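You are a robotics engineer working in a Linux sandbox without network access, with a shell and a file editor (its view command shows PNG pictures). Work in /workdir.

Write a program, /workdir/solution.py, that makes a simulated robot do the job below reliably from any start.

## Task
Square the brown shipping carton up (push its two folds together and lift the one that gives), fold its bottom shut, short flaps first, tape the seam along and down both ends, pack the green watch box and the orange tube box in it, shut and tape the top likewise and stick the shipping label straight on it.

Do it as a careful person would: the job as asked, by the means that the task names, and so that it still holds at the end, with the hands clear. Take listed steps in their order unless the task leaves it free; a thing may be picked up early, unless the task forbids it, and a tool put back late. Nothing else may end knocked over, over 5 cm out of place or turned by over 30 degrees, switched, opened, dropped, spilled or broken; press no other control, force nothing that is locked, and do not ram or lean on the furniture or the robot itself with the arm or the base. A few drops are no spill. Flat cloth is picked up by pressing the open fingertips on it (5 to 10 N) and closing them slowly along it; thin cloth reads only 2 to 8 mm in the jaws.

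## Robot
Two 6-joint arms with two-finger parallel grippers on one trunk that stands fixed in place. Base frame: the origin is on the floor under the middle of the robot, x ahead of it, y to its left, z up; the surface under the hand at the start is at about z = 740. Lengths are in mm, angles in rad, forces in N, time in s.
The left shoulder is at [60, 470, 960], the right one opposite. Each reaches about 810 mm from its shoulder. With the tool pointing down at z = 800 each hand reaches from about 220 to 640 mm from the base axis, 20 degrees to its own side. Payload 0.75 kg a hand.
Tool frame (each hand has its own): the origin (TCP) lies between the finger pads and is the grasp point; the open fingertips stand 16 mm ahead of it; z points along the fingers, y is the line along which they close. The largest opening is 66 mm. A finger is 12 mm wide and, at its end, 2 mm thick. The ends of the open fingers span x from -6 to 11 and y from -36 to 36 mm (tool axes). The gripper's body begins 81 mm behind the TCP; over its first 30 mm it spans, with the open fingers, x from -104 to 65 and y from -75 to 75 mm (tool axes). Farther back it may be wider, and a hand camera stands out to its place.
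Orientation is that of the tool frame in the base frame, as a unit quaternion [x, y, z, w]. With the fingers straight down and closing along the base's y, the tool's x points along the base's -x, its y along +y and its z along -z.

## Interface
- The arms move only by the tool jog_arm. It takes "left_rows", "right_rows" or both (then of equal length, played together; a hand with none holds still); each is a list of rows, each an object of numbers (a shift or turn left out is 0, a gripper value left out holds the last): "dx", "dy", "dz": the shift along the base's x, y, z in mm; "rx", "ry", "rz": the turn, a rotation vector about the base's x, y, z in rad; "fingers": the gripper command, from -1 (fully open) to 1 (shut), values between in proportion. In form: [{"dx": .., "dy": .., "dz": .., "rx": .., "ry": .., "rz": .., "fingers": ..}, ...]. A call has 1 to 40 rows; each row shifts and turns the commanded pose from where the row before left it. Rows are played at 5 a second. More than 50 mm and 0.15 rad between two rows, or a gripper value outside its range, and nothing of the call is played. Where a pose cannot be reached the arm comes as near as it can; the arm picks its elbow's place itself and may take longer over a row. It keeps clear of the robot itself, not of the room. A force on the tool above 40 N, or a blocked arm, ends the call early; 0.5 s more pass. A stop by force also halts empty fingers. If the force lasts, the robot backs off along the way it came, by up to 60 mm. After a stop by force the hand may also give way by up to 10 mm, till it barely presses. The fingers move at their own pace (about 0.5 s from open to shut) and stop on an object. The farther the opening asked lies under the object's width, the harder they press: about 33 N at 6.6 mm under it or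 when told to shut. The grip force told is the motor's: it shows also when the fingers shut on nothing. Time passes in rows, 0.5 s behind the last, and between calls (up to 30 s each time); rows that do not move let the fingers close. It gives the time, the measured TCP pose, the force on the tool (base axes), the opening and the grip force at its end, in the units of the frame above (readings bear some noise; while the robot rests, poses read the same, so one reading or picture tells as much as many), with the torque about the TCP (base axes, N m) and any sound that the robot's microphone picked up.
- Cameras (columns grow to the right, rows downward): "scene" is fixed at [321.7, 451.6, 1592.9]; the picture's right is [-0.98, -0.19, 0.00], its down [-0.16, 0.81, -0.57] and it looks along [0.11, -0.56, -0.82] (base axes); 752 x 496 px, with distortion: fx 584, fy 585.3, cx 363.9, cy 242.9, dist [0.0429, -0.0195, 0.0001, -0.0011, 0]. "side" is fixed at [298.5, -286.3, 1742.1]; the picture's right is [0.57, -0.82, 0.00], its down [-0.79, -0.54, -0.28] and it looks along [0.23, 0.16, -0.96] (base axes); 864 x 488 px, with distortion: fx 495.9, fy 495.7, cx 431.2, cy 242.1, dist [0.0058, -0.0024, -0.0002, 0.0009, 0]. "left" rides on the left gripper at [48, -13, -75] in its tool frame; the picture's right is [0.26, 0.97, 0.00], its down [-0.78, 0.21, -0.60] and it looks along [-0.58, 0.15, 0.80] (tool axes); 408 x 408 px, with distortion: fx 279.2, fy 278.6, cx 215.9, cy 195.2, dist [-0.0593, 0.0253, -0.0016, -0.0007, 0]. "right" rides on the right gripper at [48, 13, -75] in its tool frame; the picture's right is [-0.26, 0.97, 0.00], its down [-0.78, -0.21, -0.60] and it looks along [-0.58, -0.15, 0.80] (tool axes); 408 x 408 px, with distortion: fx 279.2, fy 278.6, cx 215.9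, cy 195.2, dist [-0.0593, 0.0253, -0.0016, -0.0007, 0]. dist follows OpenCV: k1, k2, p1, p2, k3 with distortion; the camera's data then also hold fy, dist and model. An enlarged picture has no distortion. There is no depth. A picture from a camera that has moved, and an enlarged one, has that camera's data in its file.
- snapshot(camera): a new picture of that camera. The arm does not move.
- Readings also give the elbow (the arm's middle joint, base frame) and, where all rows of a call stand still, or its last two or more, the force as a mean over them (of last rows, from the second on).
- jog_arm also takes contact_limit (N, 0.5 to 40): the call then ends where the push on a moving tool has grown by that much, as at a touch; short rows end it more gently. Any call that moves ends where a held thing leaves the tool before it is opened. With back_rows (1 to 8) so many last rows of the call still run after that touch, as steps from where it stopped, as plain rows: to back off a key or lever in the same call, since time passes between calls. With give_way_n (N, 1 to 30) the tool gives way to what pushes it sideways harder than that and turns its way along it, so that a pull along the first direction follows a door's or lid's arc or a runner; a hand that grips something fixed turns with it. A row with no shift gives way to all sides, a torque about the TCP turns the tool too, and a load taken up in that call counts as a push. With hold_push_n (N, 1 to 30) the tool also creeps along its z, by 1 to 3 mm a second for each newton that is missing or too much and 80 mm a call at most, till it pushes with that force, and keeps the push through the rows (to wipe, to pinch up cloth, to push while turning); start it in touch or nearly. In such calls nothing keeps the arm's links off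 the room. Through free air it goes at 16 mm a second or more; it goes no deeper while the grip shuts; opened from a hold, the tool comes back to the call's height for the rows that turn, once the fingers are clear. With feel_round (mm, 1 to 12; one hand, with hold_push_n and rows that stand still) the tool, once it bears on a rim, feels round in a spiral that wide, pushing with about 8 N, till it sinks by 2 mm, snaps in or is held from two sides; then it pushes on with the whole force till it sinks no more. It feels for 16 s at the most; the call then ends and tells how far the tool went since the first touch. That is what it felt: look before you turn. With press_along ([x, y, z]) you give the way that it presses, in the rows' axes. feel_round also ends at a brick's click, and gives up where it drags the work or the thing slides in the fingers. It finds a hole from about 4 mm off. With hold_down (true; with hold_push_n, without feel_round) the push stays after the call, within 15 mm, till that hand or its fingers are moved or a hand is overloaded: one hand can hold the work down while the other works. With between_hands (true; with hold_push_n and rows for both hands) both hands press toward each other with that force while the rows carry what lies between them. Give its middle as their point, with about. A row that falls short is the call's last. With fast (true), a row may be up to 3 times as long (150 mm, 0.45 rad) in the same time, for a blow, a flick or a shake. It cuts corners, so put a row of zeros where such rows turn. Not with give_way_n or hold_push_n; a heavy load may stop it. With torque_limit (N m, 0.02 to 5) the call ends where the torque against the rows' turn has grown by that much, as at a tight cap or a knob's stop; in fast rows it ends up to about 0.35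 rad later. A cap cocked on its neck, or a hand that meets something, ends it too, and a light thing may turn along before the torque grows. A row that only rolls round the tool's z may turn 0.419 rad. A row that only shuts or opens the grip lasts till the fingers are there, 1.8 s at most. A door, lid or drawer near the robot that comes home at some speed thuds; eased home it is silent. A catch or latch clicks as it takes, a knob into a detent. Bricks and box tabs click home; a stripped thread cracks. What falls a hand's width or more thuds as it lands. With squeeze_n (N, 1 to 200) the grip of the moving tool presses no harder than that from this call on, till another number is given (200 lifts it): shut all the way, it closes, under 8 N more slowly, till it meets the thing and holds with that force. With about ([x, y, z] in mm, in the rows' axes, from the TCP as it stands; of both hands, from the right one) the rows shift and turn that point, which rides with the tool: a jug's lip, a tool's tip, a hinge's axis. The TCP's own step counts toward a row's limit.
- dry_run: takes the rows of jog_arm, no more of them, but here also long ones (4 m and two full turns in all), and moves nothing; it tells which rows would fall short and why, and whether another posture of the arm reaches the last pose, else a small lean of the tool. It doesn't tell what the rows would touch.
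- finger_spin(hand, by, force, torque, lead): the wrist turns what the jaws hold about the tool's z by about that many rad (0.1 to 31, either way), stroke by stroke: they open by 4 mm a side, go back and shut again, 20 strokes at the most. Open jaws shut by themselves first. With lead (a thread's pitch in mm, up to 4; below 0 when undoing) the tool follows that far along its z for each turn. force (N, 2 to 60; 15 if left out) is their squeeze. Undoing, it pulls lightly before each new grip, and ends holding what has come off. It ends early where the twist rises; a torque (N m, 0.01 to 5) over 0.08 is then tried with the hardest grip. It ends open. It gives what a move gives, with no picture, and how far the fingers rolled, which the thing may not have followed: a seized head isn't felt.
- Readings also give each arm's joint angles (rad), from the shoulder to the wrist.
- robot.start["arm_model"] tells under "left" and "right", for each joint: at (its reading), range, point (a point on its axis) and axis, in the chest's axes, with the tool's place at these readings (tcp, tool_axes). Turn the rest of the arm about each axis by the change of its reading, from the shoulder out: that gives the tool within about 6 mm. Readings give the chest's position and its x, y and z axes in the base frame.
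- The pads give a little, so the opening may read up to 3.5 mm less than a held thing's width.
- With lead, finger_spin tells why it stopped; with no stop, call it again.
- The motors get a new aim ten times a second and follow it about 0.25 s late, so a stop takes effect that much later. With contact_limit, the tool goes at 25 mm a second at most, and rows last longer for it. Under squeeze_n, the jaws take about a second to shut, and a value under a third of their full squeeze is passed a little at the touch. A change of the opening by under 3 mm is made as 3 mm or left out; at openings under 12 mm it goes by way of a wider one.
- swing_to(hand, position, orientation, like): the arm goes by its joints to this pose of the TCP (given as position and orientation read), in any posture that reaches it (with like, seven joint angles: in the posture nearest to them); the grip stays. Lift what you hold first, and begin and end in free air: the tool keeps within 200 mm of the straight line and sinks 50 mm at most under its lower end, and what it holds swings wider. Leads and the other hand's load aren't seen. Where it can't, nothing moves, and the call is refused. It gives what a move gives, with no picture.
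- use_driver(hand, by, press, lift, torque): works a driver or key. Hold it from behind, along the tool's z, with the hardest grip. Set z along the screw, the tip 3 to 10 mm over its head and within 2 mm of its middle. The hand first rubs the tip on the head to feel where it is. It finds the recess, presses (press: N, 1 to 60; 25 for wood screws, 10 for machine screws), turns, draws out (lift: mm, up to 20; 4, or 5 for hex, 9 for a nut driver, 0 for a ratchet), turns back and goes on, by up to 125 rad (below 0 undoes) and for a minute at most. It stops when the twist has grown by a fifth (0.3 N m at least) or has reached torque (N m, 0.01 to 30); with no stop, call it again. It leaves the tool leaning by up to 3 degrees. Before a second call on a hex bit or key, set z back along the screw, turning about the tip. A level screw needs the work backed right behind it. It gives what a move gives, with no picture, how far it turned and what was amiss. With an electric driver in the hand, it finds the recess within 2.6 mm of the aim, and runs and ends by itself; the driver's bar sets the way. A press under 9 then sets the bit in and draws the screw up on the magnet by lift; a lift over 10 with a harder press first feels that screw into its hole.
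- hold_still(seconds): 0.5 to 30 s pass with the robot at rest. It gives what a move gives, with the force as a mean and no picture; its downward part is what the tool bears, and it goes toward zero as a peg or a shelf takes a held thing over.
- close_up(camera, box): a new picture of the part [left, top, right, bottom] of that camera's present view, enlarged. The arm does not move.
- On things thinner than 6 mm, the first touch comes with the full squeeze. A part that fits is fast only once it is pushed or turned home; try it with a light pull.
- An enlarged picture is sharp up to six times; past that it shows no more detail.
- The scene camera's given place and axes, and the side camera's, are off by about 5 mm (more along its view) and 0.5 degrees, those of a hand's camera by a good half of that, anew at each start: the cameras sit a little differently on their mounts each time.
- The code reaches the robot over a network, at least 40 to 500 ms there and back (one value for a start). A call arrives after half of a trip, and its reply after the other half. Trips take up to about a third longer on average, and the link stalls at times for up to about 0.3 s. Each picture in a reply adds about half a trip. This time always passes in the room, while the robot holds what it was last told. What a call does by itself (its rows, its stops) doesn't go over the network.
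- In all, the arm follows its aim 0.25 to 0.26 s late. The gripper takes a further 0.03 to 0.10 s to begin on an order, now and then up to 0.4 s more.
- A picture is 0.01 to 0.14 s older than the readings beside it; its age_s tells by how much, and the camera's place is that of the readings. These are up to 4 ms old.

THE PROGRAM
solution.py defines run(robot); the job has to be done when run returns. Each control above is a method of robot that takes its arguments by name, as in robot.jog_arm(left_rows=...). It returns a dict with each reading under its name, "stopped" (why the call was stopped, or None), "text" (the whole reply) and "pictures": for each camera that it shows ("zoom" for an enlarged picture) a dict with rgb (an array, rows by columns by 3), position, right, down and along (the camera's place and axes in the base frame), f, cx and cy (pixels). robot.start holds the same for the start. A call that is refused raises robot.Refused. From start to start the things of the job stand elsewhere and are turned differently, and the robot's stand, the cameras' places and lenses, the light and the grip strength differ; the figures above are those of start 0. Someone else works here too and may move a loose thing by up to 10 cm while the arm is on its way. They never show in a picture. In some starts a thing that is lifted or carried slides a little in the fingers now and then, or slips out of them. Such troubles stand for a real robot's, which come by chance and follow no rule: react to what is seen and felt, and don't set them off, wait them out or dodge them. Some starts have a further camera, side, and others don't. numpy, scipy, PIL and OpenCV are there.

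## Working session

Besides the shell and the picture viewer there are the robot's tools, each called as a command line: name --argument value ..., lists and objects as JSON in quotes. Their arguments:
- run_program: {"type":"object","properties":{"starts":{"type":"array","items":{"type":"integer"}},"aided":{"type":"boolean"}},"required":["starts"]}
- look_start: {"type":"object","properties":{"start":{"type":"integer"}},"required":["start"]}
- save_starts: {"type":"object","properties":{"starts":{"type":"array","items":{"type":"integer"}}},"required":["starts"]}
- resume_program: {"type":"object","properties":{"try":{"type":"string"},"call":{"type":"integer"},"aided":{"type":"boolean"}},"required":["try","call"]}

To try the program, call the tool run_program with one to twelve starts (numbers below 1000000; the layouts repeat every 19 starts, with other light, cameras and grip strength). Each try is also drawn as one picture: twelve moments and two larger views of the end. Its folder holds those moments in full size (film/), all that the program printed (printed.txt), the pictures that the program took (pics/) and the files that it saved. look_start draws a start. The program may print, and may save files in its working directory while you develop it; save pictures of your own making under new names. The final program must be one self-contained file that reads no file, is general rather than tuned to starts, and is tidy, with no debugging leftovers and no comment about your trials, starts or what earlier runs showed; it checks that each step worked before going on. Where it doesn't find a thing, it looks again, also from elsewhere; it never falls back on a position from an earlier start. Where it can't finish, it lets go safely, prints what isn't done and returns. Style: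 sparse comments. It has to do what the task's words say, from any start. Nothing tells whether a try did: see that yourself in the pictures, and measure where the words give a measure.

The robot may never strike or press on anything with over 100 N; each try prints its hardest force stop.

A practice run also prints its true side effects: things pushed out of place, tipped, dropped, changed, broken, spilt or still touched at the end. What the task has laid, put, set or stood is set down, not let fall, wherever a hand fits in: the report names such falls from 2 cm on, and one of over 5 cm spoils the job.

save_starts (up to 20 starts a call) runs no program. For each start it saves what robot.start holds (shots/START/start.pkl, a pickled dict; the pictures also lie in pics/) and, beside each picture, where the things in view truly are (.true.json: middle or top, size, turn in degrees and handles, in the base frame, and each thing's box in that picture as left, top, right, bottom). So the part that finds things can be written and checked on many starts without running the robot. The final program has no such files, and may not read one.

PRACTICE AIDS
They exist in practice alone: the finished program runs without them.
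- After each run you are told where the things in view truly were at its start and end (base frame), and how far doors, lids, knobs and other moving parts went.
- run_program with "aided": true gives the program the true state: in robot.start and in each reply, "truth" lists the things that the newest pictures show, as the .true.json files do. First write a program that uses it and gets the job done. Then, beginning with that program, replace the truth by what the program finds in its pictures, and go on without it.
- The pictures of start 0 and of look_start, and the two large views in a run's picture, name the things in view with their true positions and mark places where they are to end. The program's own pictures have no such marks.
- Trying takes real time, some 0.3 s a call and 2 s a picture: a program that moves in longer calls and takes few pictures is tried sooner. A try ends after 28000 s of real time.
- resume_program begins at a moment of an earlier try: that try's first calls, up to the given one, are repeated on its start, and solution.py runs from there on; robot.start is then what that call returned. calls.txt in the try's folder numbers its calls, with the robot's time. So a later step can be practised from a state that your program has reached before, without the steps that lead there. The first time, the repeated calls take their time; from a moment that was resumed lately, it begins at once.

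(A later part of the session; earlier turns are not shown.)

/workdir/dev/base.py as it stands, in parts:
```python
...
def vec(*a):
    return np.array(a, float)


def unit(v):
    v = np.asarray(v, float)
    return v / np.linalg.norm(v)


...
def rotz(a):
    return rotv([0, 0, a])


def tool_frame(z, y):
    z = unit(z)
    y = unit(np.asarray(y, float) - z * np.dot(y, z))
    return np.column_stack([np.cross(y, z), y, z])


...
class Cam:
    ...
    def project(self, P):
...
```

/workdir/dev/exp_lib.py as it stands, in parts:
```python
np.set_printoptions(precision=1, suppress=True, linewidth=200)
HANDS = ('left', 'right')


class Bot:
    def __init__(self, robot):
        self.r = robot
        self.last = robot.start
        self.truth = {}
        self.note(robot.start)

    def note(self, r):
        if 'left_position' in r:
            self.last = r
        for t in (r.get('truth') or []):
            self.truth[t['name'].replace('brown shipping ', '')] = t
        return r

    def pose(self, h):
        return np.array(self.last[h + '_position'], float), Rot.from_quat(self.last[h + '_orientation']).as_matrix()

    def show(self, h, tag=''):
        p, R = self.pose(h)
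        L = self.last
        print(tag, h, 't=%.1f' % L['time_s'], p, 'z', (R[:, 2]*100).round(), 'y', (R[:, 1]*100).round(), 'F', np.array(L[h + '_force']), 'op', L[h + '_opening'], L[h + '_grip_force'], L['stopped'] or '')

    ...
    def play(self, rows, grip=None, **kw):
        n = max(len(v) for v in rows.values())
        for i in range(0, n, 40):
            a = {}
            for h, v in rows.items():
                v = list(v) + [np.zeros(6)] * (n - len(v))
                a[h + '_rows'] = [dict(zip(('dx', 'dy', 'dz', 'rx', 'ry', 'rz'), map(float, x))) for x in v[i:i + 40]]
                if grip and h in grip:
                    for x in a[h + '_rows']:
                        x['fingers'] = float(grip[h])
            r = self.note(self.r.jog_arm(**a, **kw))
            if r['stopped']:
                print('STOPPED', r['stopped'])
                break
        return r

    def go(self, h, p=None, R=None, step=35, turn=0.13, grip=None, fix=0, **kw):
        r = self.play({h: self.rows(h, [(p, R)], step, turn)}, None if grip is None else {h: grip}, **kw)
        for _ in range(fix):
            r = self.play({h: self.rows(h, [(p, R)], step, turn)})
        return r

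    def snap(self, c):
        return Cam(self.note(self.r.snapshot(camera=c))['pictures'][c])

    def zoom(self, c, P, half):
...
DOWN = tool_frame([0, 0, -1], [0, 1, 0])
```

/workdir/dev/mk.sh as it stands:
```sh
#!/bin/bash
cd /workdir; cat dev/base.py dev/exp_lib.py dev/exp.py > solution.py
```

```bash
cd /workdir; head -40 runs/003_start0/printed.txt; ls runs/003_start0/pics | grep png | tr '\n' ' '; cat > dev/mont.py <<'E'
#!/usr/bin/env python3
import sys,glob,os
from PIL import Image, ImageDraw
# mont.py cols width pattern...
cols=int(sys.argv[1]); W=int(sys.argv[2])
run=sorted(glob.glob('/workdir/runs/*'))[-1]
fs=[]
for p in sys.argv[3:]:
    if p.startswith('@'):
        run=sorted(glob.glob('/workdir/runs/'+p[1:]+'*'))[-1]; continue
    fs+=sorted(glob.glob(p if p.startswith('/') else run+'/'+(p if '/' in p else 'pics/'+p)+('' if p.endswith(('png','jpg')) else '*.png')))
ims=[]
for f in fs:
    a=Image.open(f).convert('RGB'); h=int(W*0.66) if os.environ.get('SQ') is None else W
    s=min(W/a.size[0],h/a.size[1]); a=a.resize((int(a.size[0]*s),int(a.size[1]*s)),Image.LANCZOS)
    if os.environ.get('G'): a=a.point(lambda v:int(255*(v/255)**float(os.environ['G'])))
    ImageDraw.Draw(a).text((3,3),os.path.basename(f)[:-4],fill=(0,255,255)); ims.append(a)
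rows=(len(ims)+cols-1)//cols
im=Image.new('RGB',(W*cols,h*rows))
for k,a in enumerate(ims): im.paste(a,((k%cols)*W,(k//cols)*h))
im.save('/workdir/v/a.png'); print(len(ims),im.size)
E
chmod +x dev/mont.py; G=0.7 dev/mont.py 2 752 '*zoom' 2>&1
```

```text
['carton', 'green watch box', 'carton inside', 'orange tube box', 'shipping label', 'carton left bottom flap', 'carton front bottom flap', 'carton left wall', 'carton back bottom flap', 'order board', 'carton back wall', 'carton left top flap', 'carton front top flap', 'carton back top flap']
 right t=0.0 [ 321.2 -146.4 1064.6] z [  -1.   -1. -100.] y [ -1. 100.  -1.] F [-0.1 -0.1  0.3] op 65.9 0.0 
 right t=3.0 [ 339.  -518.1  964.3] z [   0.    1. -100.] y [  0. 100.   1.] F [-0.2 -0.7  1.7] op 65.9 0.0 
time_s: 3.0
left_position: [278.9, 76.2, 1048.9]
left_orientation: [0.002, 1.0, 0.008, -0.003]
left_force: [0.5, 0.0, -0.8]
left_torque: [-0.02, 0.05, 0.0]
left_opening: 65.9
left_grip_force: 0.0
left_joint angles: [1.065, 0.335, 0.0, 1.15, -0.002, 1.672, 1.059]
left_elbow: [134.8, 333.8, 1224.0]
right_position: [339.0, -518.1, 964.3]
right_orientation: [0.001, 1.0, 0.004, 0.002]
right_force: [-0.2, -0.7, 1.7]
right_torque: [-0.01, 0.13, 0.03]
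right_opening: 65.9
right_grip_force: 0.0
right_joint angles: [-0.176, -0.194, 0.0, 2.11, 0.01, 1.223, -0.178]
right_elbow: [61.0, -470.1, 1266.1]
right joints allow a turn about the tool's z of: [3.142, -2.793]
chest position: [0.1, -0.1, 960.1]
chest axes: [[1.0, 0.0, 0.0], [0.0, 1.0, 0.0], [0.0, 0.0, 1.0]]
['stopped', 'text', 'time_s', 'left_position', 'left_orientation', 'left_force', 'left_torque', 'left_opening', 'left_grip_force', 'left_joint angles', 'left_elbow', 'right_position', 'right_orientation', 'right_force', 'right_torque', 'right_opening', 'right_grip_force', 'right_joint angles', 'right_elbow', "right joints allow a turn about the tool's z of", 'chest position', 'chest axes', 'truth', 'pictures'] []
 right t=3.9 [ 340.5 -521.   961.1] z [   1.    1. -100.] y [  0. 100.   1.] F [0.4 0.5 2.1] op 65.9 0.1 
 right t=4.8 [ 340.1 -521.6  960.3] z [   0.   -0. -100.] y [  0. 100.   0.] F [-0.3 -0.6  1.6] op 65.9 0.0 
 right t=5.7 [ 340.3 -520.1  959.3] z [  -0.   -0. -100.] y [ -0. 100.   0.] F [-0.3 -0.1  0.4] op 65.9 0.1 
zero right t=6.6 [ 340.2 -520.1  959.2] z [  -0.   -0. -100.] y [ -0. 100.   0.] F [-0.8  0.   1.2] op 65.9 0.0 
zero right t=7.5 [ 340.1 -520.1  959.1] z [  -0.   -0. -100.] y [ -0. 100.   0.] F [-0.8  0.1  0.9] op 65.9 0.0 
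+2x right t=8.3 [ 340.  -520.1  958. ] z [  -1.   -0. -100.] y [ -0. 100.   0.] F [-2.1 -0.5 -1.2] op 65.9 0.0 
+2x right t=9.2 [ 340.4 -519.1  957. ] z [  -1.    0. -100.] y [ -0. 100.   0.] F [-3.1  0.3 -1.8] op 65.9 0.0 
+2x right t=10.1 [ 341.3 -519.3  957.7] z [  -1.    0. -100.] y [ -0. 100.   0.] F [-3.5  0.1 -1.1] op 65.9 0.1 
+2x right t=11.0 [ 343.9 -518.8  957.3] z [  -1.    0. -100.] y [ -0. 100.   0.] F [-3.7  0.7 -0.4] op 65.9 0.0 
+2x right t=11.9 [ 346.  -519.1  957.5] z [  -1.    0. -100.] y [ -0. 100.   0.] F [-2.5  0.7 -1.2] op 65.9 0.1 
+2z right t=12.8 [ 346.9 -519.   958.9] z [  -1.    0. -100.] y [ -0. 100.   0.] F [-3.7  0.8 -1.4] op 65.9 0.1 
+2z right t=13.7 [ 346.5 -519.1  960.4] z [  -2.    0. -100.] y [ -0. 100.   0.] F [-2.   0.7 -1.2] op 65.9 0.0 
+2z right t=14.5 [ 347.  -518.1  961. ] z [  -2.    0. -100.] y [ -0. 100.   0.] F [-2.6  0.6 -2.6] op 65.9 0.1 
+2z right t=15.4 [ 346.8 -518.2  962.6] z [  -2.    0. -100.] y [ -0. 100.   0.] F [-1.  -0.4 -1.7] op 65.9 0.1 
+2z right t=16.3 [ 346.3 -518.   963.2] z [  -2.    0. -100.] y [ -0. 100.   0.] F [ 0.2  0.3 -2.8] op 65.9 0.0 
-2z right t=17.2 [ 346.6 -518.1  963.4] z [  -2.    0. -100.] y [ -0. 100.   0.] F [-1.6 -0.5 -0.3] op 65.9 0.1 
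000_left.png 000_right.png 000_scene.png 000_side.png 025_right.png 026_side.png 027_zoom.png 029_zoom.png 030_right.png 031_right.png 032_zoom.png 035_right.png 036_right.png 037_zoom.png 041_right.png 042_right.png 043_zoom.png 5 (1504, 1488)
```

View /workdir/v/a.png

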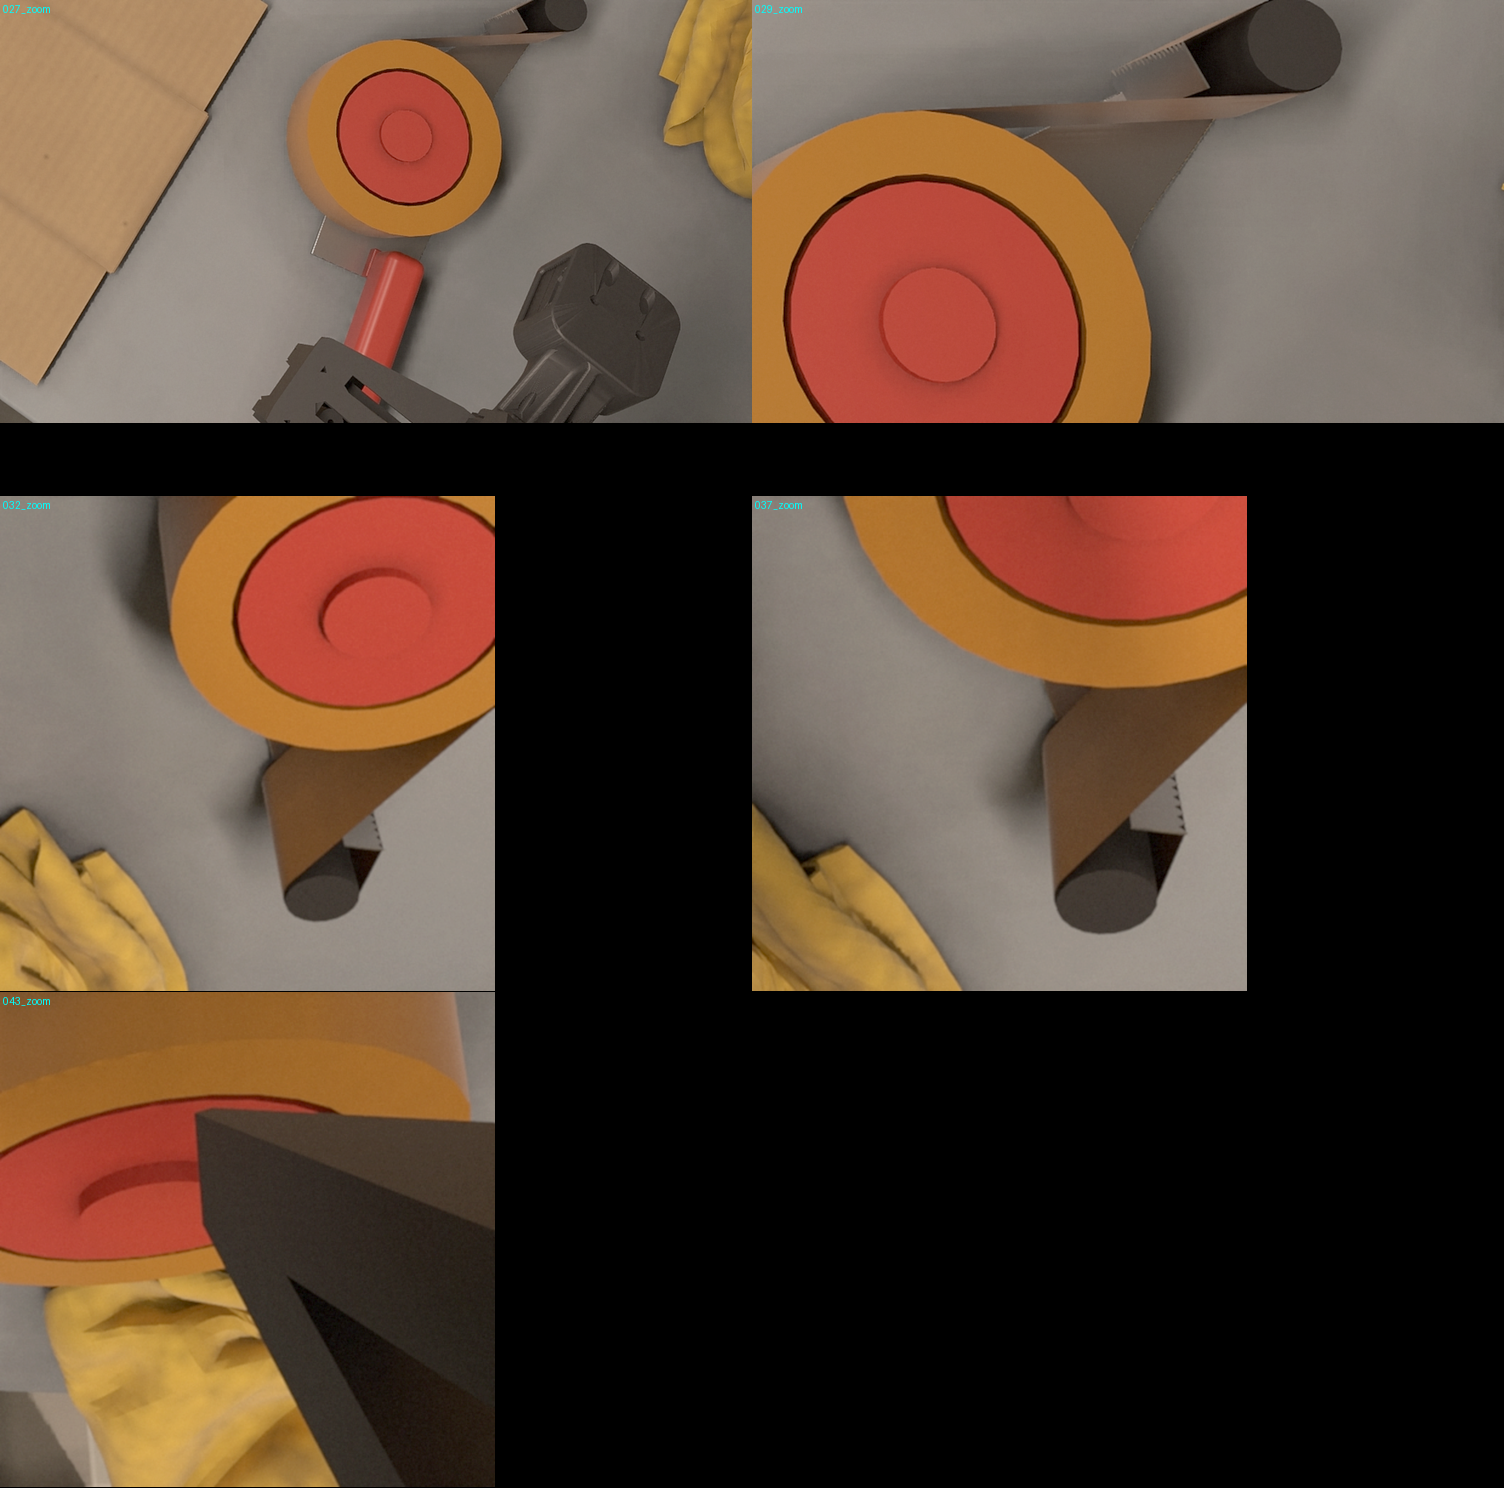

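```bash
cd /workdir; cat > dev/off.py <<'E'
import json,glob,pickle,sys
sys.path.insert(0,'/workdir/dev')
exec(open('/workdir/dev/base.py').read())
from PIL import Image
np.set_printoptions(precision=1, suppress=True, linewidth=200)
def rundir(n=None):
    return sorted(glob.glob('/workdir/runs/'+('' if n is None else '%03d'%n)+'*'))[-1]
def loadpic(path):
    d=json.load(open(path[:-4]+'.json')); d['rgb']=np.array(Image.open(path).convert('RGB')); return d
def load(n,k):
    return Cam(loadpic(sorted(glob.glob(rundir(n)+'/pics/%03d_*.png'%k))[0]))
def rect(cam,o,ex,ey,xr,yr,s=3,grid=20,g=0.7):
    xs=np.arange(xr[0],xr[1],1/s); ys=np.arange(yr[1],yr[0],-1/s)
    P=np.asarray(o,float)+xs[None,:,None]*np.asarray(ex,float)+ys[:,None,None]*np.asarray(ey,float)
    uv=cam.project(P).astype(np.float32)
    im=cv2.remap(cam.rgb,uv[...,0],uv[...,1],cv2.INTER_LINEAR)
    im=(255*(im/255.)**g).astype(np.uint8)
    if grid:
        o2=im.copy()
        for x in range(int(np.ceil(xr[0]/grid)*grid),int(xr[1]),grid):
            c=int((x-xr[0])*s); cv2.line(o2,(c,0),(c,im.shape[0]),(0,255,255),1); cv2.putText(im,str(x),(c+1,10),0,0.33,(0,0,255))
        for y in range(int(np.ceil(yr[0]/grid)*grid),int(yr[1]),grid):
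            c=int((yr[1]-y)*s); cv2.line(o2,(0,c),(im.shape[1],c),(0,255,255),1); cv2.putText(im,str(y),(1,c-2),0,0.33,(0,0,255))
        im=cv2.addWeighted(im,0.75,o2,0.25,0)
    return im
def save(im,n='a'): Image.fromarray(im).save('/workdir/v/%s.png'%n)
def start(s): return pickle.load(open('/workdir/shots/%d/start.pkl'%s,'rb'))
def truth(s):
    T={}
    for f in glob.glob('/workdir/shots/%d/pics/*.true.json'%s):
        for t in json.load(open(f))['things']: T[t['name'].replace('brown shipping ','')]=t
    return T
E
python3 -c "
exec(open('dev/off.py').read())
R=rotz(np.radians(10))
a=rect(load(3,27),[495,-510,794],R[:,0],R[:,1],(-170,180),(-80,80),s=3)
b=rect(load(3,27),[495,-510,742],R[:,0],R[:,1],(-170,180),(-80,80),s=3)
save(np.vstack([a,b]))
print(R.T@(vec(406,-543,769)-vec(495,-510,769)))
for s in range(19):
    T=truth(s)
    if 'red tape gun' in T:
        g=T['red tape gun']; print(g, rotz(np.radians(g['yaw'])).T@(np.array(g['handles'][0])-g['centre']))
"
```

```text
[-93.4 -17.    0. ]
{'name': 'red tape gun', 'centre': [381.0, -522.0, 769.0], 'size': [307.0, 125.0, 58.0], 'yaw': 3.0, 'tilt': 0, 'foot_top_z': [740.0, 798.0], 'handles': [[289.0, -545.0, 769.0]]} [-93.1 -18.2   0. ]
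{'name': 'red tape gun', 'centre': [460.0, -629.0, 769.0], 'size': [307.0, 125.0, 58.0], 'yaw': 3.0, 'tilt': 0, 'foot_top_z': [740.0, 798.0], 'handles': [[367.0, -652.0, 769.0]]} [-94.1 -18.1   0. ]
{'name': 'red tape gun', 'centre': [440.0, -417.0, 769.0], 'size': [307.0, 125.0, 58.0], 'yaw': 7.0, 'tilt': 0, 'foot_top_z': [740.0, 798.0], 'handles': [[349.0, -446.0, 769.0]]} [-93.9 -17.7   0. ]
```

View /workdir/v/a.png

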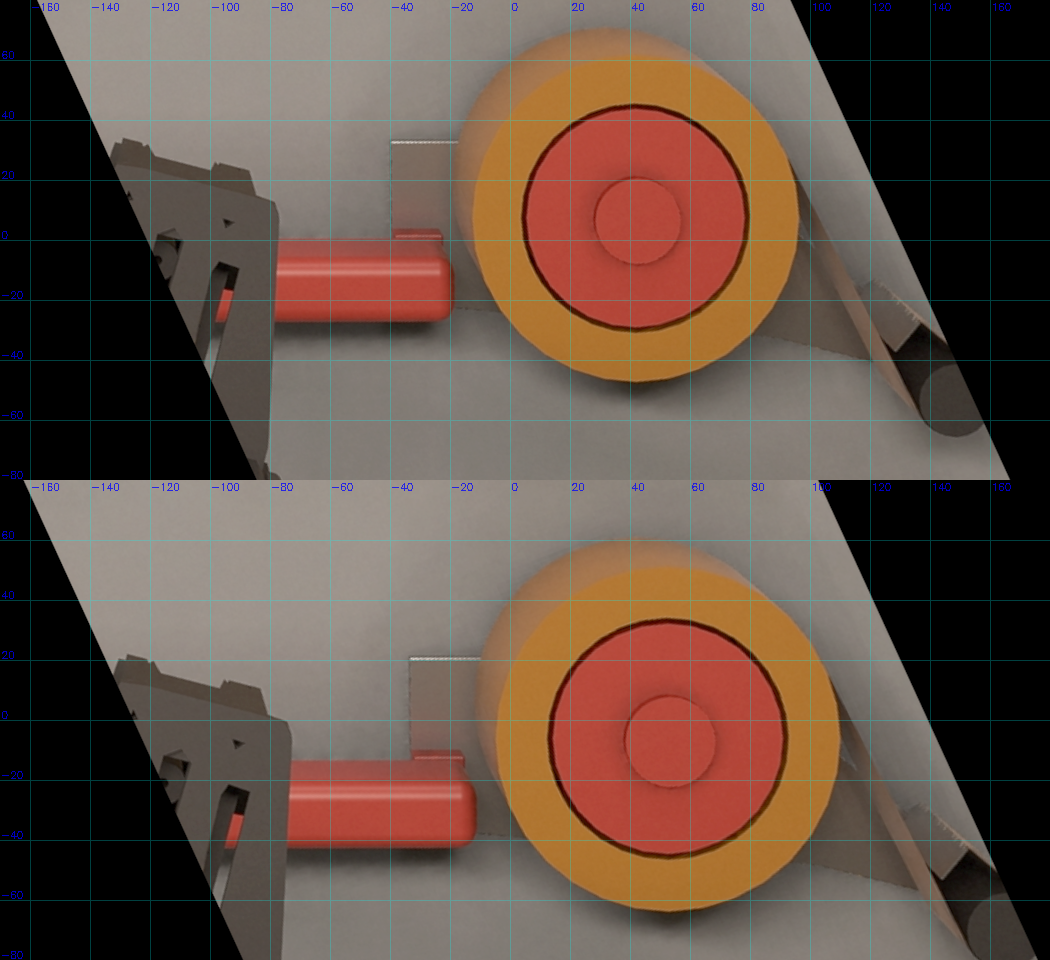

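```bash
cd /workdir; cat > dev/exp.py <<'E'
import pickle
def run(robot):
    b=Bot(robot)
    out=[]
    def shot():
        p,R=b.pose('right')
        b.zoom('side',p-R[:,2]*90,170); b.show('right'); out.append((p,R))
    z=unit([0.6,0.78,-0.2])
    b.go('left',vec(300,400,1050),DOWN)
    b.go('right',vec(500,-100,1020),tool_frame(z,[-0.78,0.6,0]),fix=1); shot()
    b.go('right',grip=1); shot()
    b.go('right',vec(500,-100,1020),tool_frame(z,[0.2,0.16,0.96]),fix=1); shot()
    pickle.dump(out,open('poses.pkl','wb'))
E
dev/mk.sh
```

```text
(no output)
```

run_program --starts '[0]'

```text
start 0: the program ran to its end; ended at 13 s after 9 calls; force stops 0; side effects: none; picture: runs/004_start0/film.png
truly, at the start (base frame, mm): brown shipping carton middle [430.0, -148.0, 742.0], turned -90.0 degrees; green watch box middle [455.0, 100.0, 770.0], turned -77.0 degrees; brown shipping carton inside top [383.0, -148.0, 818.0], turned -90.0 degrees; orange tube box middle [483.0, 223.0, 768.0], turned 162.0 degrees; shipping label middle [604.0, 140.0, 815.0], turned -90.0 degrees; brown shipping carton left bottom flap middle [343.0, -118.0, 748.0], turned to 0.0 degrees (shut 90.0, open 0.0); brown shipping carton front bottom flap middle [339.0, -148.0, 742.0], turned to 0.0 degrees (shut 90.0, open 0.0); brown shipping carton left wall middle [430.0, -118.0, 748.0], turned to 2.0 degrees (shut 90.0, open 0.0); brown shipping carton back bottom flap middle [340.0, -298.0, 751.0], turned to 0.0 degrees (shut 90.0, open 0.0); order board middle [420.0, 170.0, 744.0], turned -90.0 degrees; brown shipping carton back wall middle [431.0, -298.0, 751.0], turned to 178.0 degrees (shut 90.0, open 0.0); brown shipping carton left top flap middle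 [517.0, -117.0, 748.0], turned to 0.0 degrees (shut 90.0, open 0.0); brown shipping carton front top flap middle [522.0, -147.0, 742.0], turned to 0.0 degrees (shut 90.0, open 0.0); brown shipping carton back top flap middle [523.0, -297.0, 751.0], turned to 0.0 degrees (shut 90.0, open 0.0)
truly, at the end (base frame, mm): brown shipping carton middle [430.0, -148.0, 742.0], turned -90.0 degrees; green watch box middle [455.0, 100.0, 770.0], turned -77.0 degrees; brown shipping carton inside top [383.0, -148.0, 818.0], turned -90.0 degrees; orange tube box middle [483.0, 223.0, 768.0], turned 162.0 degrees; shipping label middle [604.0, 140.0, 815.0], turned -90.0 degrees; brown shipping carton left top flap middle [517.0, -117.0, 748.0], turned to 0.0 degrees (shut 90.0, open 0.0); brown shipping carton left wall middle [430.0, -118.0, 748.0], turned to 2.0 degrees (shut 90.0, open 0.0); brown shipping carton front top flap middle [522.0, -147.0, 742.0], turned to 0.0 degrees (shut 90.0, open 0.0); brown shipping carton left bottom flap middle [343.0, -118.0, 748.0], turned to 0.0 degrees (shut 90.0, open 0.0); brown shipping carton front bottom flap middle [339.0, -148.0, 742.0], turned to 0.0 degrees (shut 90.0, open 0.0); brown shipping carton back top flap middle [523.0, -297.0, 751.0], turned to 0.0 degrees (shut 90.0, open 0.0); brown shipping carton back wall middle [431.0, -298.0, 751.0], turned to 178.0 degrees (shut 90.0, open 0.0); label feeder middle [630.0, 140.0, 777.0], turned -90.0 degrees; brown shipping carton back bottom flap middle [340.0, -298.0, 751.0], turned to 0.0 degrees (shut 90.0, open 0.0); carton leaflet middle [845.0, -170.0, 873.0], turned -90.0 degrees; order board middle [420.0, 170.0, 744.0], turned -90.0 degrees
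truly, parts that move: brown shipping carton left bottom flap turns from 90 (shut) to 0 (open) degrees: 0 at the start, 0 to 0 on the way, 0 at the end; brown shipping carton front bottom flap turns from 90 (shut) to 0 (open) degrees: 0 at the start, 0 to 0 on the way, 0 at the end; brown shipping carton left wall turns from 90 (shut) to 0 (open) degrees: 2 at the start, 2 to 2 on the way, 2 at the end; brown shipping carton back bottom flap turns from 90 (shut) to 0 (open) degrees: 0 at the start, 0 to 0 on the way, 0 at the end; brown shipping carton back wall turns from 90 (shut) to 0 (open) degrees: 178 at the start, 178 to 178 on the way, 178 at the end; brown shipping carton left top flap turns from 90 (shut) to 0 (open) degrees: 0 at the start, 0 to 0 on the way, 0 at the end; brown shipping carton front top flap turns from 90 (shut) to 0 (open) degrees: 0 at the start, 0 to 0 on the way, 0 at the end; brown shipping carton back top flap turns from 90 (shut) to 0 (open) degrees: 0 at the start, 0 to 0 on the way, 0 at the end
 right t=6.8 [ 461.4 -108.4 1034.2] z [ 61.  64. -46.] y [-68.  73.  11.] F [1.  0.2 0.7] op 65.9 0.0 
 right t=8.3 [ 462.3 -109.8 1033.6] z [ 62.  64. -46.] y [-67.  73.  12.] F [-0.5 -0.2  0.9] op 0.0 25.9 
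 right t=12.7 [ 499.   -98.9 1019.5] z [ 60.  78. -20.] y [17. 12. 98.] F [0.5 0.5 1.6] op 0.0 25.6
```

```bash
cd /workdir; ls runs/004_start0 runs/004_start0/pics; python3 -c "
exec(open('dev/off.py').read())
P=pickle.load(open(glob.glob('runs/004_start0/**/poses.pkl',recursive=True)[0],'rb'))
fs=sorted(glob.glob('runs/004_start0/pics/*zoom.png'))
ims=[]
for k,(f,(p,R)) in enumerate(zip(fs,P)):
    c=Cam(loadpic(f)); print(R.T@unit(c.pos-p))
    ims.append(rect(c,p,R[:,2],R[:,1] if k<2 else R[:,0],(-220,40),(-130,110),s=2.2,g=0.45))
save(np.hstack(ims))
"
```

```text
runs/004_start0:
calls.txt
film
film.png
pics
poses.pkl
printed.txt
solution.py

runs/004_start0/pics:
000_left.json
000_left.png
000_right.json
000_right.png
000_scene.json
000_scene.png
000_side.json
000_side.png
005_zoom.json
005_zoom.png
007_zoom.json
007_zoom.png
011_zoom.json
011_zoom.png
[-0.7  0.1 -0.7]
[-0.7  0.1 -0.7]
[ 0.1  0.8 -0.5]
```

View /workdir/v/a.png

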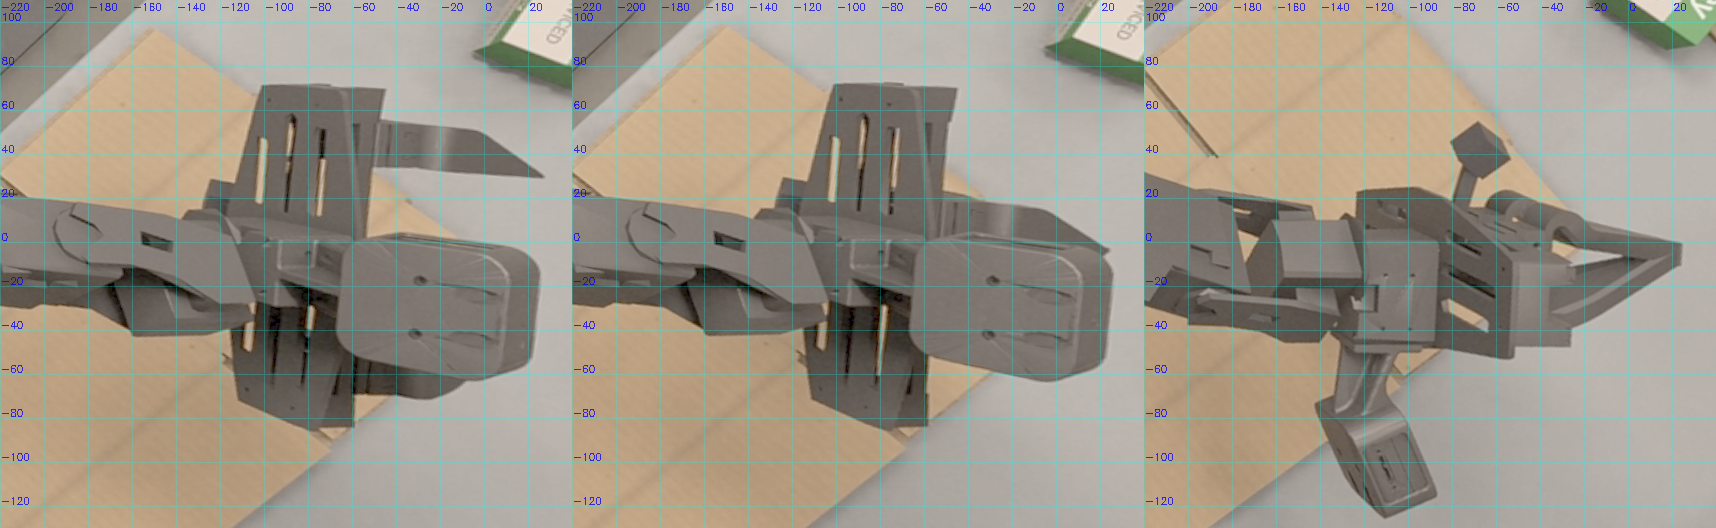

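```bash
cd /workdir; cat >> dev/exp_lib.py <<'E'


def state(b, tag=''):
    T = b.truth
    s = ' '.join('%s=%d' % (''.join(w[0] for w in n.split()[1:]), t['now']) for n, t in sorted(T.items()) if 'now' in t)
    c = T.get('carton', {})
    print(tag, '|', c.get('centre'), c.get('yaw'), c.get('tilt'), s)


def touch(b, h, d, lim=4):
    p, R = b.pose(h)
    return b.go(h, p + d, step=8, contact_limit=lim)
E
cat > dev/exp.py <<'E'
def run(robot):
    b=Bot(robot)
    b.snap('side')
    RL=tool_frame([0.0,-0.6,-0.8],[1,0,0])
    RR=tool_frame([0.0,0.5,-0.866],[-1,0,0])
    b.play({'left':b.rows('left',[(vec(430,-5,800),RL)],35,0.1),'right':b.rows('right',[(vec(430,-435,800),RR)],35,0.1)})
    b.go('left',vec(430,-10,770),RL,fix=1); b.go('right',vec(430,-430,770),RR,fix=1)
    b.show('left');b.show('right')
    touch(b,'left',vec(0,0,-35)); b.show('left')
    touch(b,'right',vec(0,0,-35)); b.show('right')
    b.zoom('scene',vec(430,-200,760),200); state(b)
    b.play({'left':[vec(0,0,3,0,0,0)],'right':[vec(0,0,3,0,0,0)]})
    b.play({'left':[vec(0,-10,0,0,0,0)]*2,'right':[vec(0,10,0,0,0,0)]*2}); b.show('left');b.show('right'); state(b)
    prev=vec(0,-403,0)
    for th in (2,10,20,30,45,60,75,90,105,120):
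        B=vec(0,-253-150*np.cos(np.radians(th))+6,150*np.sin(np.radians(max(0,th-4))))
        b.play({'right':[np.r_[B-prev,0,0,0]/2]*2}); prev=B
        b.show('left',th);b.show('right',th); 
        if th in(10,45,90,120): b.snap('scene')
        state(b)
    p,R=b.pose('right')
    b.go('right',p+vec(0,-120,0)); b.snap('side'); state(b)
    b.go('right',p+vec(0,-220,-20)); b.snap('side'); state(b)
    b.note(robot.hold_still(seconds=10));b.snap('side'); state(b)
E
dev/mk.sh
```

```text
(no output)
```

run_program --starts '[0]' --aided true

```text
start 0: the program ran to its end; ended at 40 s after 31 calls; force stops 0; side effects: none; picture: runs/005_start0/film.png
truly, at the start (base frame, mm): brown shipping carton middle [430.0, -148.0, 742.0], turned -90.0 degrees; green watch box middle [455.0, 100.0, 770.0], turned -77.0 degrees; brown shipping carton inside top [383.0, -148.0, 818.0], turned -90.0 degrees; orange tube box middle [483.0, 223.0, 768.0], turned 162.0 degrees; shipping label middle [604.0, 140.0, 815.0], turned -90.0 degrees; brown shipping carton left bottom flap middle [343.0, -118.0, 748.0], turned to 0.0 degrees (shut 90.0, open 0.0); brown shipping carton front bottom flap middle [339.0, -148.0, 742.0], turned to 0.0 degrees (shut 90.0, open 0.0); brown shipping carton left wall middle [430.0, -118.0, 748.0], turned to 2.0 degrees (shut 90.0, open 0.0); brown shipping carton back bottom flap middle [340.0, -298.0, 751.0], turned to 0.0 degrees (shut 90.0, open 0.0); order board middle [420.0, 170.0, 744.0], turned -90.0 degrees; brown shipping carton back wall middle [431.0, -298.0, 751.0], turned to 178.0 degrees (shut 90.0, open 0.0); brown shipping carton left top flap middle [517.0, -117.0, 748.0], turned to 0.0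 degrees (shut 90.0, open 0.0); brown shipping carton front top flap middle [522.0, -147.0, 742.0], turned to 0.0 degrees (shut 90.0, open 0.0); brown shipping carton back top flap middle [523.0, -297.0, 751.0], turned to 0.0 degrees (shut 90.0, open 0.0)
truly, at the end (base frame, mm): brown shipping carton middle [430.0, -148.0, 742.0], turned -90.0 degrees; green watch box middle [455.0, 100.0, 770.0], turned -77.0 degrees; brown shipping carton inside top [383.0, -148.0, 818.0], turned -90.0 degrees; orange tube box middle [483.0, 223.0, 768.0], turned 162.0 degrees; shipping label middle [604.0, 140.0, 815.0], turned -90.0 degrees; brown shipping carton left wall middle [430.0, -118.0, 748.0], turned to 2.0 degrees (shut 90.0, open 0.0); brown shipping carton left bottom flap middle [343.0, -118.0, 748.0], turned to 0.0 degrees (shut 90.0, open 0.0); brown shipping carton left top flap middle [517.0, -117.0, 748.0], turned to 0.0 degrees (shut 90.0, open 0.0); brown shipping carton front bottom flap middle [339.0, -148.0, 742.0], turned to 0.0 degrees (shut 90.0, open 0.0); brown shipping carton front top flap middle [522.0, -147.0, 742.0], turned to 0.0 degrees (shut 90.0, open 0.0); brown shipping carton back wall middle [431.0, -298.0, 751.0], turned to 178.0 degrees (shut 90.0, open 0.0); brown shipping carton right top flap middle [519.0, -327.0, 744.0], turned to -0.0 degrees (shut 90.0, open 0.0); red tape gun middle [501.0, -517.0, 769.0], turned 6.0 degrees; brown shipping carton back bottom flap middle [340.0, -298.0, 751.0], turned to 0.0 degrees (shut 90.0, open 0.0); brown shipping carton back top flap middle [523.0, -297.0, 751.0], turned to 0.0 degrees (shut 90.0, open 0.0); order board middle [420.0, 170.0, 744.0], turned -90.0 degrees
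truly, parts that move: brown shipping carton left bottom flap turns from 90 (shut) to 0 (open) degrees: 0 at the start, 0 to 0 on the way, 0 at the end; brown shipping carton front bottom flap turns from 90 (shut) to 0 (open) degrees: 0 at the start, 0 to 0 on the way, 0 at the end; brown shipping carton left wall turns from 90 (shut) to 0 (open) degrees: 2 at the start, 2 to 2 on the way, 2 at the end; brown shipping carton back bottom flap turns from 90 (shut) to 0 (open) degrees: 0 at the start, 0 to 0 on the way, 0 at the end; brown shipping carton back wall turns from 90 (shut) to 0 (open) degrees: 178 at the start, 178 to 178 on the way, 178 at the end; brown shipping carton left top flap turns from 90 (shut) to 0 (open) degrees: 0 at the start, 0 to 0 on the way, 0 at the end; brown shipping carton front top flap turns from 90 (shut) to 0 (open) degrees: 0 at the start, 0 to 0 on the way, 0 at the end; brown shipping carton back top flap turns from 90 (shut) to 0 (open) degrees: 0 at the start, 0 to 0 on the way, 0 at the end
] z [  0.  50. -87.] y [-100.   -2.   -1.] F [ 2.5  0.2 -2.7] op 65.9 0.1 
 | [430.0, -148.0, 742.0] -90.0 0 bbf=0 btf=0 bw=178 fbf=0 ftf=0 lbf=0 ltf=0 lw=2
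30 left t=18.1 [432.2 -31.3 766.9] z [  1. -61. -79.] y [100.   2.   0.] F [-1.7  3.2  1.8] op 65.9 0.0 
30 right t=18.1 [ 431.2 -383.4  830.7] z [ -1.  50. -87.] y [-100.   -2.    0.] F [ 0.9  0.3 -3.4] op 65.9 0.0 
 | [430.0, -148.0, 742.0] -90.0 0 bbf=0 btf=0 bw=178 fbf=0 ftf=0 lbf=0 ltf=0 lw=2
45 left t=19.1 [432.3 -31.4 766.9] z [  1. -61. -79.] y [100.   1.   1.] F [-2.7  2.8  0.5] op 65.9 0.1 
45 right t=19.1 [ 432.8 -360.9  862.5] z [ -1.  50. -87.] y [-100.   -2.    0.] F [-0.9 -0.5 -2.8] op 65.9 0.0 
 | [430.0, -148.0, 742.0] -90.0 0 bbf=0 btf=0 bw=178 fbf=0 ftf=0 lbf=0 ltf=0 lw=2
60 left t=20.5 [432.1 -31.7 767.2] z [  1. -61. -79.] y [100.   1.   1.] F [-2.4  1.9  1.4] op 65.9 0.0 
60 right t=20.5 [ 432.6 -329.6  886.3] z [ -1.  50. -87.] y [-100.   -2.    1.] F [ 0.5 -1.5 -2.7] op 65.9 0.1 
 | [430.0, -148.0, 742.0] -90.0 0 bbf=0 btf=0 bw=178 fbf=0 ftf=0 lbf=0 ltf=0 lw=2
75 left t=21.6 [432.1 -31.8 767.2] z [  1. -61. -79.] y [100.   1.   1.] F [-0.9  3.8  1. ] op 65.9 0.0 
75 right t=21.6 [ 430.6 -294.8  904.8] z [ -1.  49. -87.] y [-100.   -2.    0.] F [ 0.4 -0.6 -2.8] op 65.9 0.0 
 | [430.0, -148.0, 742.0] -90.0 0 bbf=0 btf=0 bw=178 fbf=0 ftf=0 lbf=0 ltf=0 lw=2
90 left t=22.7 [432.1 -31.9 767.1] z [  1. -61. -79.] y [100.   1.   1.] F [-2.1  1.5  0.7] op 65.9 0.1 
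90 right t=22.7 [ 431.3 -254.6  918.8] z [ -0.  50. -87.] y [-100.   -2.   -1.] F [-3.1 -1.3  0.7] op 65.9 0.1 
 | [430.0, -148.0, 742.0] -90.0 0 bbf=0 btf=0 bw=178 fbf=0 ftf=0 lbf=0 ltf=0 lw=2
105 left t=24.0 [432.1 -32.  767.1] z [  1. -61. -79.] y [100.   1.   1.] F [-2.9  1.7  0.4] op 65.9 0.1 
105 right t=24.0 [ 431.5 -217.2  915.6] z [ -0.  49. -87.] y [-100.   -2.   -1.] F [-3.  -2.   1.2] op 65.9 0.0 
 | [430.0, -148.0, 742.0] -90.0 0 bbf=0 btf=0 bw=178 fbf=0 ftf=0 lbf=0 ltf=0 lw=2
120 left t=25.1 [432.1 -32.  767. ] z [  1. -61. -79.] y [100.   1.   1.] F [-1.7  1.8  1.3] op 65.9 0.1 
120 right t=25.1 [ 431.2 -180.4  904.9] z [ -0.  49. -87.] y [-100.   -2.   -1.] F [-3.8 -2.2  1. ] op 65.9 0.1 
 | [430.0, -148.0, 742.0] -90.0 0 bbf=0 btf=0 bw=178 fbf=0 ftf=0 lbf=0 ltf=0 lw=2
 | [430.0, -148.0, 742.0] -90.0 0 bbf=0 btf=0 bw=178 fbf=0 ftf=0 lbf=0 ltf=0 lw=2
 | [430.0, -148.0, 742.0] -90.0 0 bbf=0 btf=0 bw=178 fbf=0 ftf=0 lbf=0 ltf=0 lw=2
 | [430.0, -148.0, 742.0] -90.0 0 bbf=0 btf=0 bw=178 fbf=0 ftf=0 lbf=0 ltf=0 lw=2
```

```bash
cd /workdir; head -16 runs/005_start0/printed.txt | cut -c1-260
```

```text
 left t=8.2 [432.  -12.3 769.5] z [  1. -61. -79.] y [100.   0.   1.] F [-0.9  0.1  1.1] op 65.9 0.1 
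 right t=8.2 [ 433.7 -428.6  773.1] z [  1.  50. -87.] y [-100.   -2.   -2.] F [-5.5  1.5 15.8] op 65.1 0.0 
STOPPED stopped in row 4 (left hand): the force on the tool changed by as much as was asked; the commanded pose now lies on the row's line, as far along as the tool got
 left t=9.8 [432.3 -11.5 760.3] z [  1. -61. -79.] y [100.   1.  -0.] F [-1.3  0.4  4.3] op 65.9 0.2 stopped in row 4 (left hand): the force on the tool changed by as much as was asked; the commanded pose now lies on the row's line, as far along as the tool go
STOPPED stopped in row 3 (right hand): the force on the tool changed by as much as was asked; the commanded pose now lies on the row's line, as far along as the tool got
 right t=11.2 [ 433.9 -427.3  769.4] z [  1.  51. -86.] y [-100.   -4.   -3.] F [-1.  -0.2  1.5] op 65.9 0.0 stopped in row 3 (right hand): the force on the tool changed by as much as was asked; the commanded pose now lies on the row's line, as far along as th
 | [430.0, -148.0, 742.0] -90.0 0 bbf=0 btf=0 bw=178 fbf=0 ftf=0 lbf=0 ltf=0 lw=2
 left t=13.4 [431.4 -30.6 766.7] z [  1. -61. -79.] y [100.   2.   0.] F [-4.4  4.2  1.8] op 65.9 0.2 
 right t=13.4 [ 434.4 -408.7  769.1] z [ -0.  50. -87.] y [-100.   -3.   -1.] F [ 3.2  0.1 -1.3] op 65.9 0.0 
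 | [430.0, -148.0, 742.0] -90.0 0 bbf=0 btf=0 bw=178 fbf=0 ftf=0 lbf=0 ltf=0 lw=2
2 left t=14.5 [432.  -30.9 766.8] z [  1. -61. -79.] y [100.   2.   0.] F [-4.7  4.2  1.8] op 65.9 0.0 
2 right t=14.5 [ 434.4 -403.3  769. ] z [ -0.  50. -87.] y [-100.   -2.   -1.] F [ 3.5 -0.2 -2.2] op 65.9 0.1 
 | [430.0, -148.0, 742.0] -90.0 0 bbf=0 btf=0 bw=178 fbf=0 ftf=0 lbf=0 ltf=0 lw=2
10 left t=15.6 [432.1 -31.1 766.8] z [  1. -61. -79.] y [100.   2.   0.] F [-4.1  4.1  1.7] op 65.9 0.1 
10 right t=15.6 [ 435.4 -400.   783.2] z [  0.  50. -87.] y [-100.   -2.   -1.] F [ 3.5 -0.5 -2.2] op 65.9 0.1 
 | [430.0, -148.0, 742.0] -90.0 0 bbf=0 btf=0 bw=178 fbf=0 ftf=0 lbf=0 ltf=0 lw=2
```

```bash
cd /workdir; python3 - <<'E'
s=open('dev/exp_lib.py').read()
s=s.replace("HANDS = ('left', 'right')","HANDS = ('left', 'right')\n_log = []\n\n\ndef print(*a):\n    _log.append(' '.join(str(x) for x in a))\n    open('log.txt', 'w').write('\\n'.join(_log) + '\\n')\n")
s=s.replace("L['stopped'] or '')","(L['stopped'] or '')[:60])").replace("print('STOPPED', r['stopped'])","print('STOPPED', r['stopped'][:110])")
open('dev/exp_lib.py','w').write(s)
E
cat > dev/lg <<'E'
#!/bin/bash
d=$(ls -d /workdir/runs/${1}* | tail -1); cat $d/log.txt; tail -12 $d/printed.txt
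E
chmod +x dev/lg
cat > dev/exp.py <<'E'
def run(robot):
    b=Bot(robot)
    b.snap('side')
    RL=tool_frame([0.0,-0.6,-0.8],[1,0,0])
    RR=tool_frame([0.0,0.22,-0.97],[-1,0,0])
    b.play({'left':b.rows('left',[(vec(430,-5,800),RL)],35,0.1),'right':b.rows('right',[(vec(430,-425,830),RR)],35,0.1)})
    b.go('left',vec(430,-10,770),RL,fix=1); b.go('right',vec(430,-425,770),RR,fix=1)
    b.show('left');b.show('right')
    b.play({'left':[vec(0,0,-4,0,0,0)]*3,'right':[vec(0,0,-4,0,0,0)]*4}); b.show('left');b.show('right')
    b.zoom('scene',vec(430,-200,760),200); state(b)
    b.play({'left':[vec(0,-10,0,0,0,0)]*2,'right':[vec(0,10,0,0,0,0)]*2}); b.show('left');b.show('right'); state(b)
    prev=vec(0,-403,0)
    for th in (2,10,20,30,45,60,75,90,105,120):
        B=vec(0,-253-150*np.cos(np.radians(th))+8,150*np.sin(np.radians(max(0,th-4))))
        if th>45: B[2]-=(th-45)*0.4
        b.play({'right':[np.r_[B-prev,0,0,0]/2]*2}); prev=B
        b.show('left',th);b.show('right',th); 
        if th in(10,45,90,120): b.snap('scene')
        state(b)
    p,R=b.pose('right')
    b.go('right',p+vec(0,-120,0)); b.snap('side'); state(b)
    b.go('right',p+vec(0,-220,40)); b.snap('side'); state(b)
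    b.note(robot.hold_still(seconds=10));b.snap('side'); state(b)
E
dev/mk.sh
```

```text
(no output)
```

run_program --starts '[0]' --aided true

```text
start 0: the program ran to its end; ended at 38 s after 29 calls; force stops 0; side effects: post carton left is still touched; picture: runs/006_start0/film.png
truly, at the start (base frame, mm): brown shipping carton middle [430.0, -148.0, 742.0], turned -90.0 degrees; green watch box middle [455.0, 100.0, 770.0], turned -77.0 degrees; brown shipping carton inside top [383.0, -148.0, 818.0], turned -90.0 degrees; orange tube box middle [483.0, 223.0, 768.0], turned 162.0 degrees; shipping label middle [604.0, 140.0, 815.0], turned -90.0 degrees; brown shipping carton left bottom flap middle [343.0, -118.0, 748.0], turned to 0.0 degrees (shut 90.0, open 0.0); brown shipping carton front bottom flap middle [339.0, -148.0, 742.0], turned to 0.0 degrees (shut 90.0, open 0.0); brown shipping carton left wall middle [430.0, -118.0, 748.0], turned to 2.0 degrees (shut 90.0, open 0.0); brown shipping carton back bottom flap middle [340.0, -298.0, 751.0], turned to 0.0 degrees (shut 90.0, open 0.0); order board middle [420.0, 170.0, 744.0], turned -90.0 degrees; brown shipping carton back wall middle [431.0, -298.0, 751.0], turned to 178.0 degrees (shut 90.0, open 0.0); brown shipping carton left top flap middle [517.0, -117.0, 748.0], turned to 0.0 degrees (shut 90.0, open 0.0); brown shipping carton front top flap middle [522.0, -147.0, 742.0], turned to 0.0 degrees (shut 90.0, open 0.0); brown shipping carton back top flap middle [523.0, -297.0, 751.0], turned to 0.0 degrees (shut 90.0, open 0.0)
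truly, at the end (base frame, mm): brown shipping carton middle [465.0, -120.0, 742.0], turned -90.0 degrees; green watch box middle [471.0, 111.0, 770.0], turned -70.0 degrees; brown shipping carton inside top [418.0, -120.0, 818.0], turned -90.0 degrees; orange tube box middle [483.0, 223.0, 768.0], turned 162.0 degrees; shipping label middle [604.0, 140.0, 815.0], turned -90.0 degrees; brown shipping carton left wall middle [465.0, -90.0, 748.0], turned to 2.0 degrees (shut 90.0, open 0.0); brown shipping carton left bottom flap middle [377.0, -90.0, 748.0], turned to 0.1 degrees (shut 90.0, open 0.0); brown shipping carton left top flap middle [552.0, -90.0, 748.0], turned to 0.1 degrees (shut 90.0, open 0.0); brown shipping carton front bottom flap middle [373.0, -120.0, 742.0], turned to 0.3 degrees (shut 90.0, open 0.0); brown shipping carton front top flap middle [556.0, -120.0, 742.0], turned to 0.1 degrees (shut 90.0, open 0.0); red tape gun middle [496.0, -513.0, 769.0], turned 8.0 degrees; order board middle [420.0, 170.0, 744.0], turned -90.0 degrees; label feeder middle [630.0, 140.0, 777.0], turned -90.0 degrees; brown shipping carton back wall middle [465.0, -270.0, 751.0], turned to 178.0 degrees (shut 90.0, open 0.0); brown shipping carton back bottom flap middle [373.0, -270.0, 751.0], turned to 0.4 degrees (shut 90.0, open 0.0); brown shipping carton back top flap middle [556.0, -270.0, 751.0], turned to 0.4 degrees (shut 90.0, open 0.0)
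truly, parts that move: brown shipping carton left bottom flap turns from 90 (shut) to 0 (open) degrees: 0 at the start, 0 to 0.1 on the way, 0.1 at the end; brown shipping carton front bottom flap turns from 90 (shut) to 0 (open) degrees: 0 at the start, 0 to 0.3 on the way, 0.3 at the end; brown shipping carton left wall turns from 90 (shut) to 0 (open) degrees: 2 at the start, 2 to 2.1 on the way, 2 at the end; brown shipping carton back bottom flap turns from 90 (shut) to 0 (open) degrees: 0 at the start, 0 to 0.4 on the way, 0.4 at the end; brown shipping carton back wall turns from 90 (shut) to 0 (open) degrees: 178 at the start, 178 to 178 on the way, 178 at the end; brown shipping carton left top flap turns from 90 (shut) to 0 (open) degrees: 0 at the start, 0 to 0.1 on the way, 0.1 at the end; brown shipping carton front top flap turns from 90 (shut) to 0 (open) degrees: 0 at the start, 0 to 0.1 on the way, 0.1 at the end; brown shipping carton back top flap turns from 90 (shut) to 0 (open) degrees: 0 at the start, 0 to 0.4 on the way, 0.4 at the end
```

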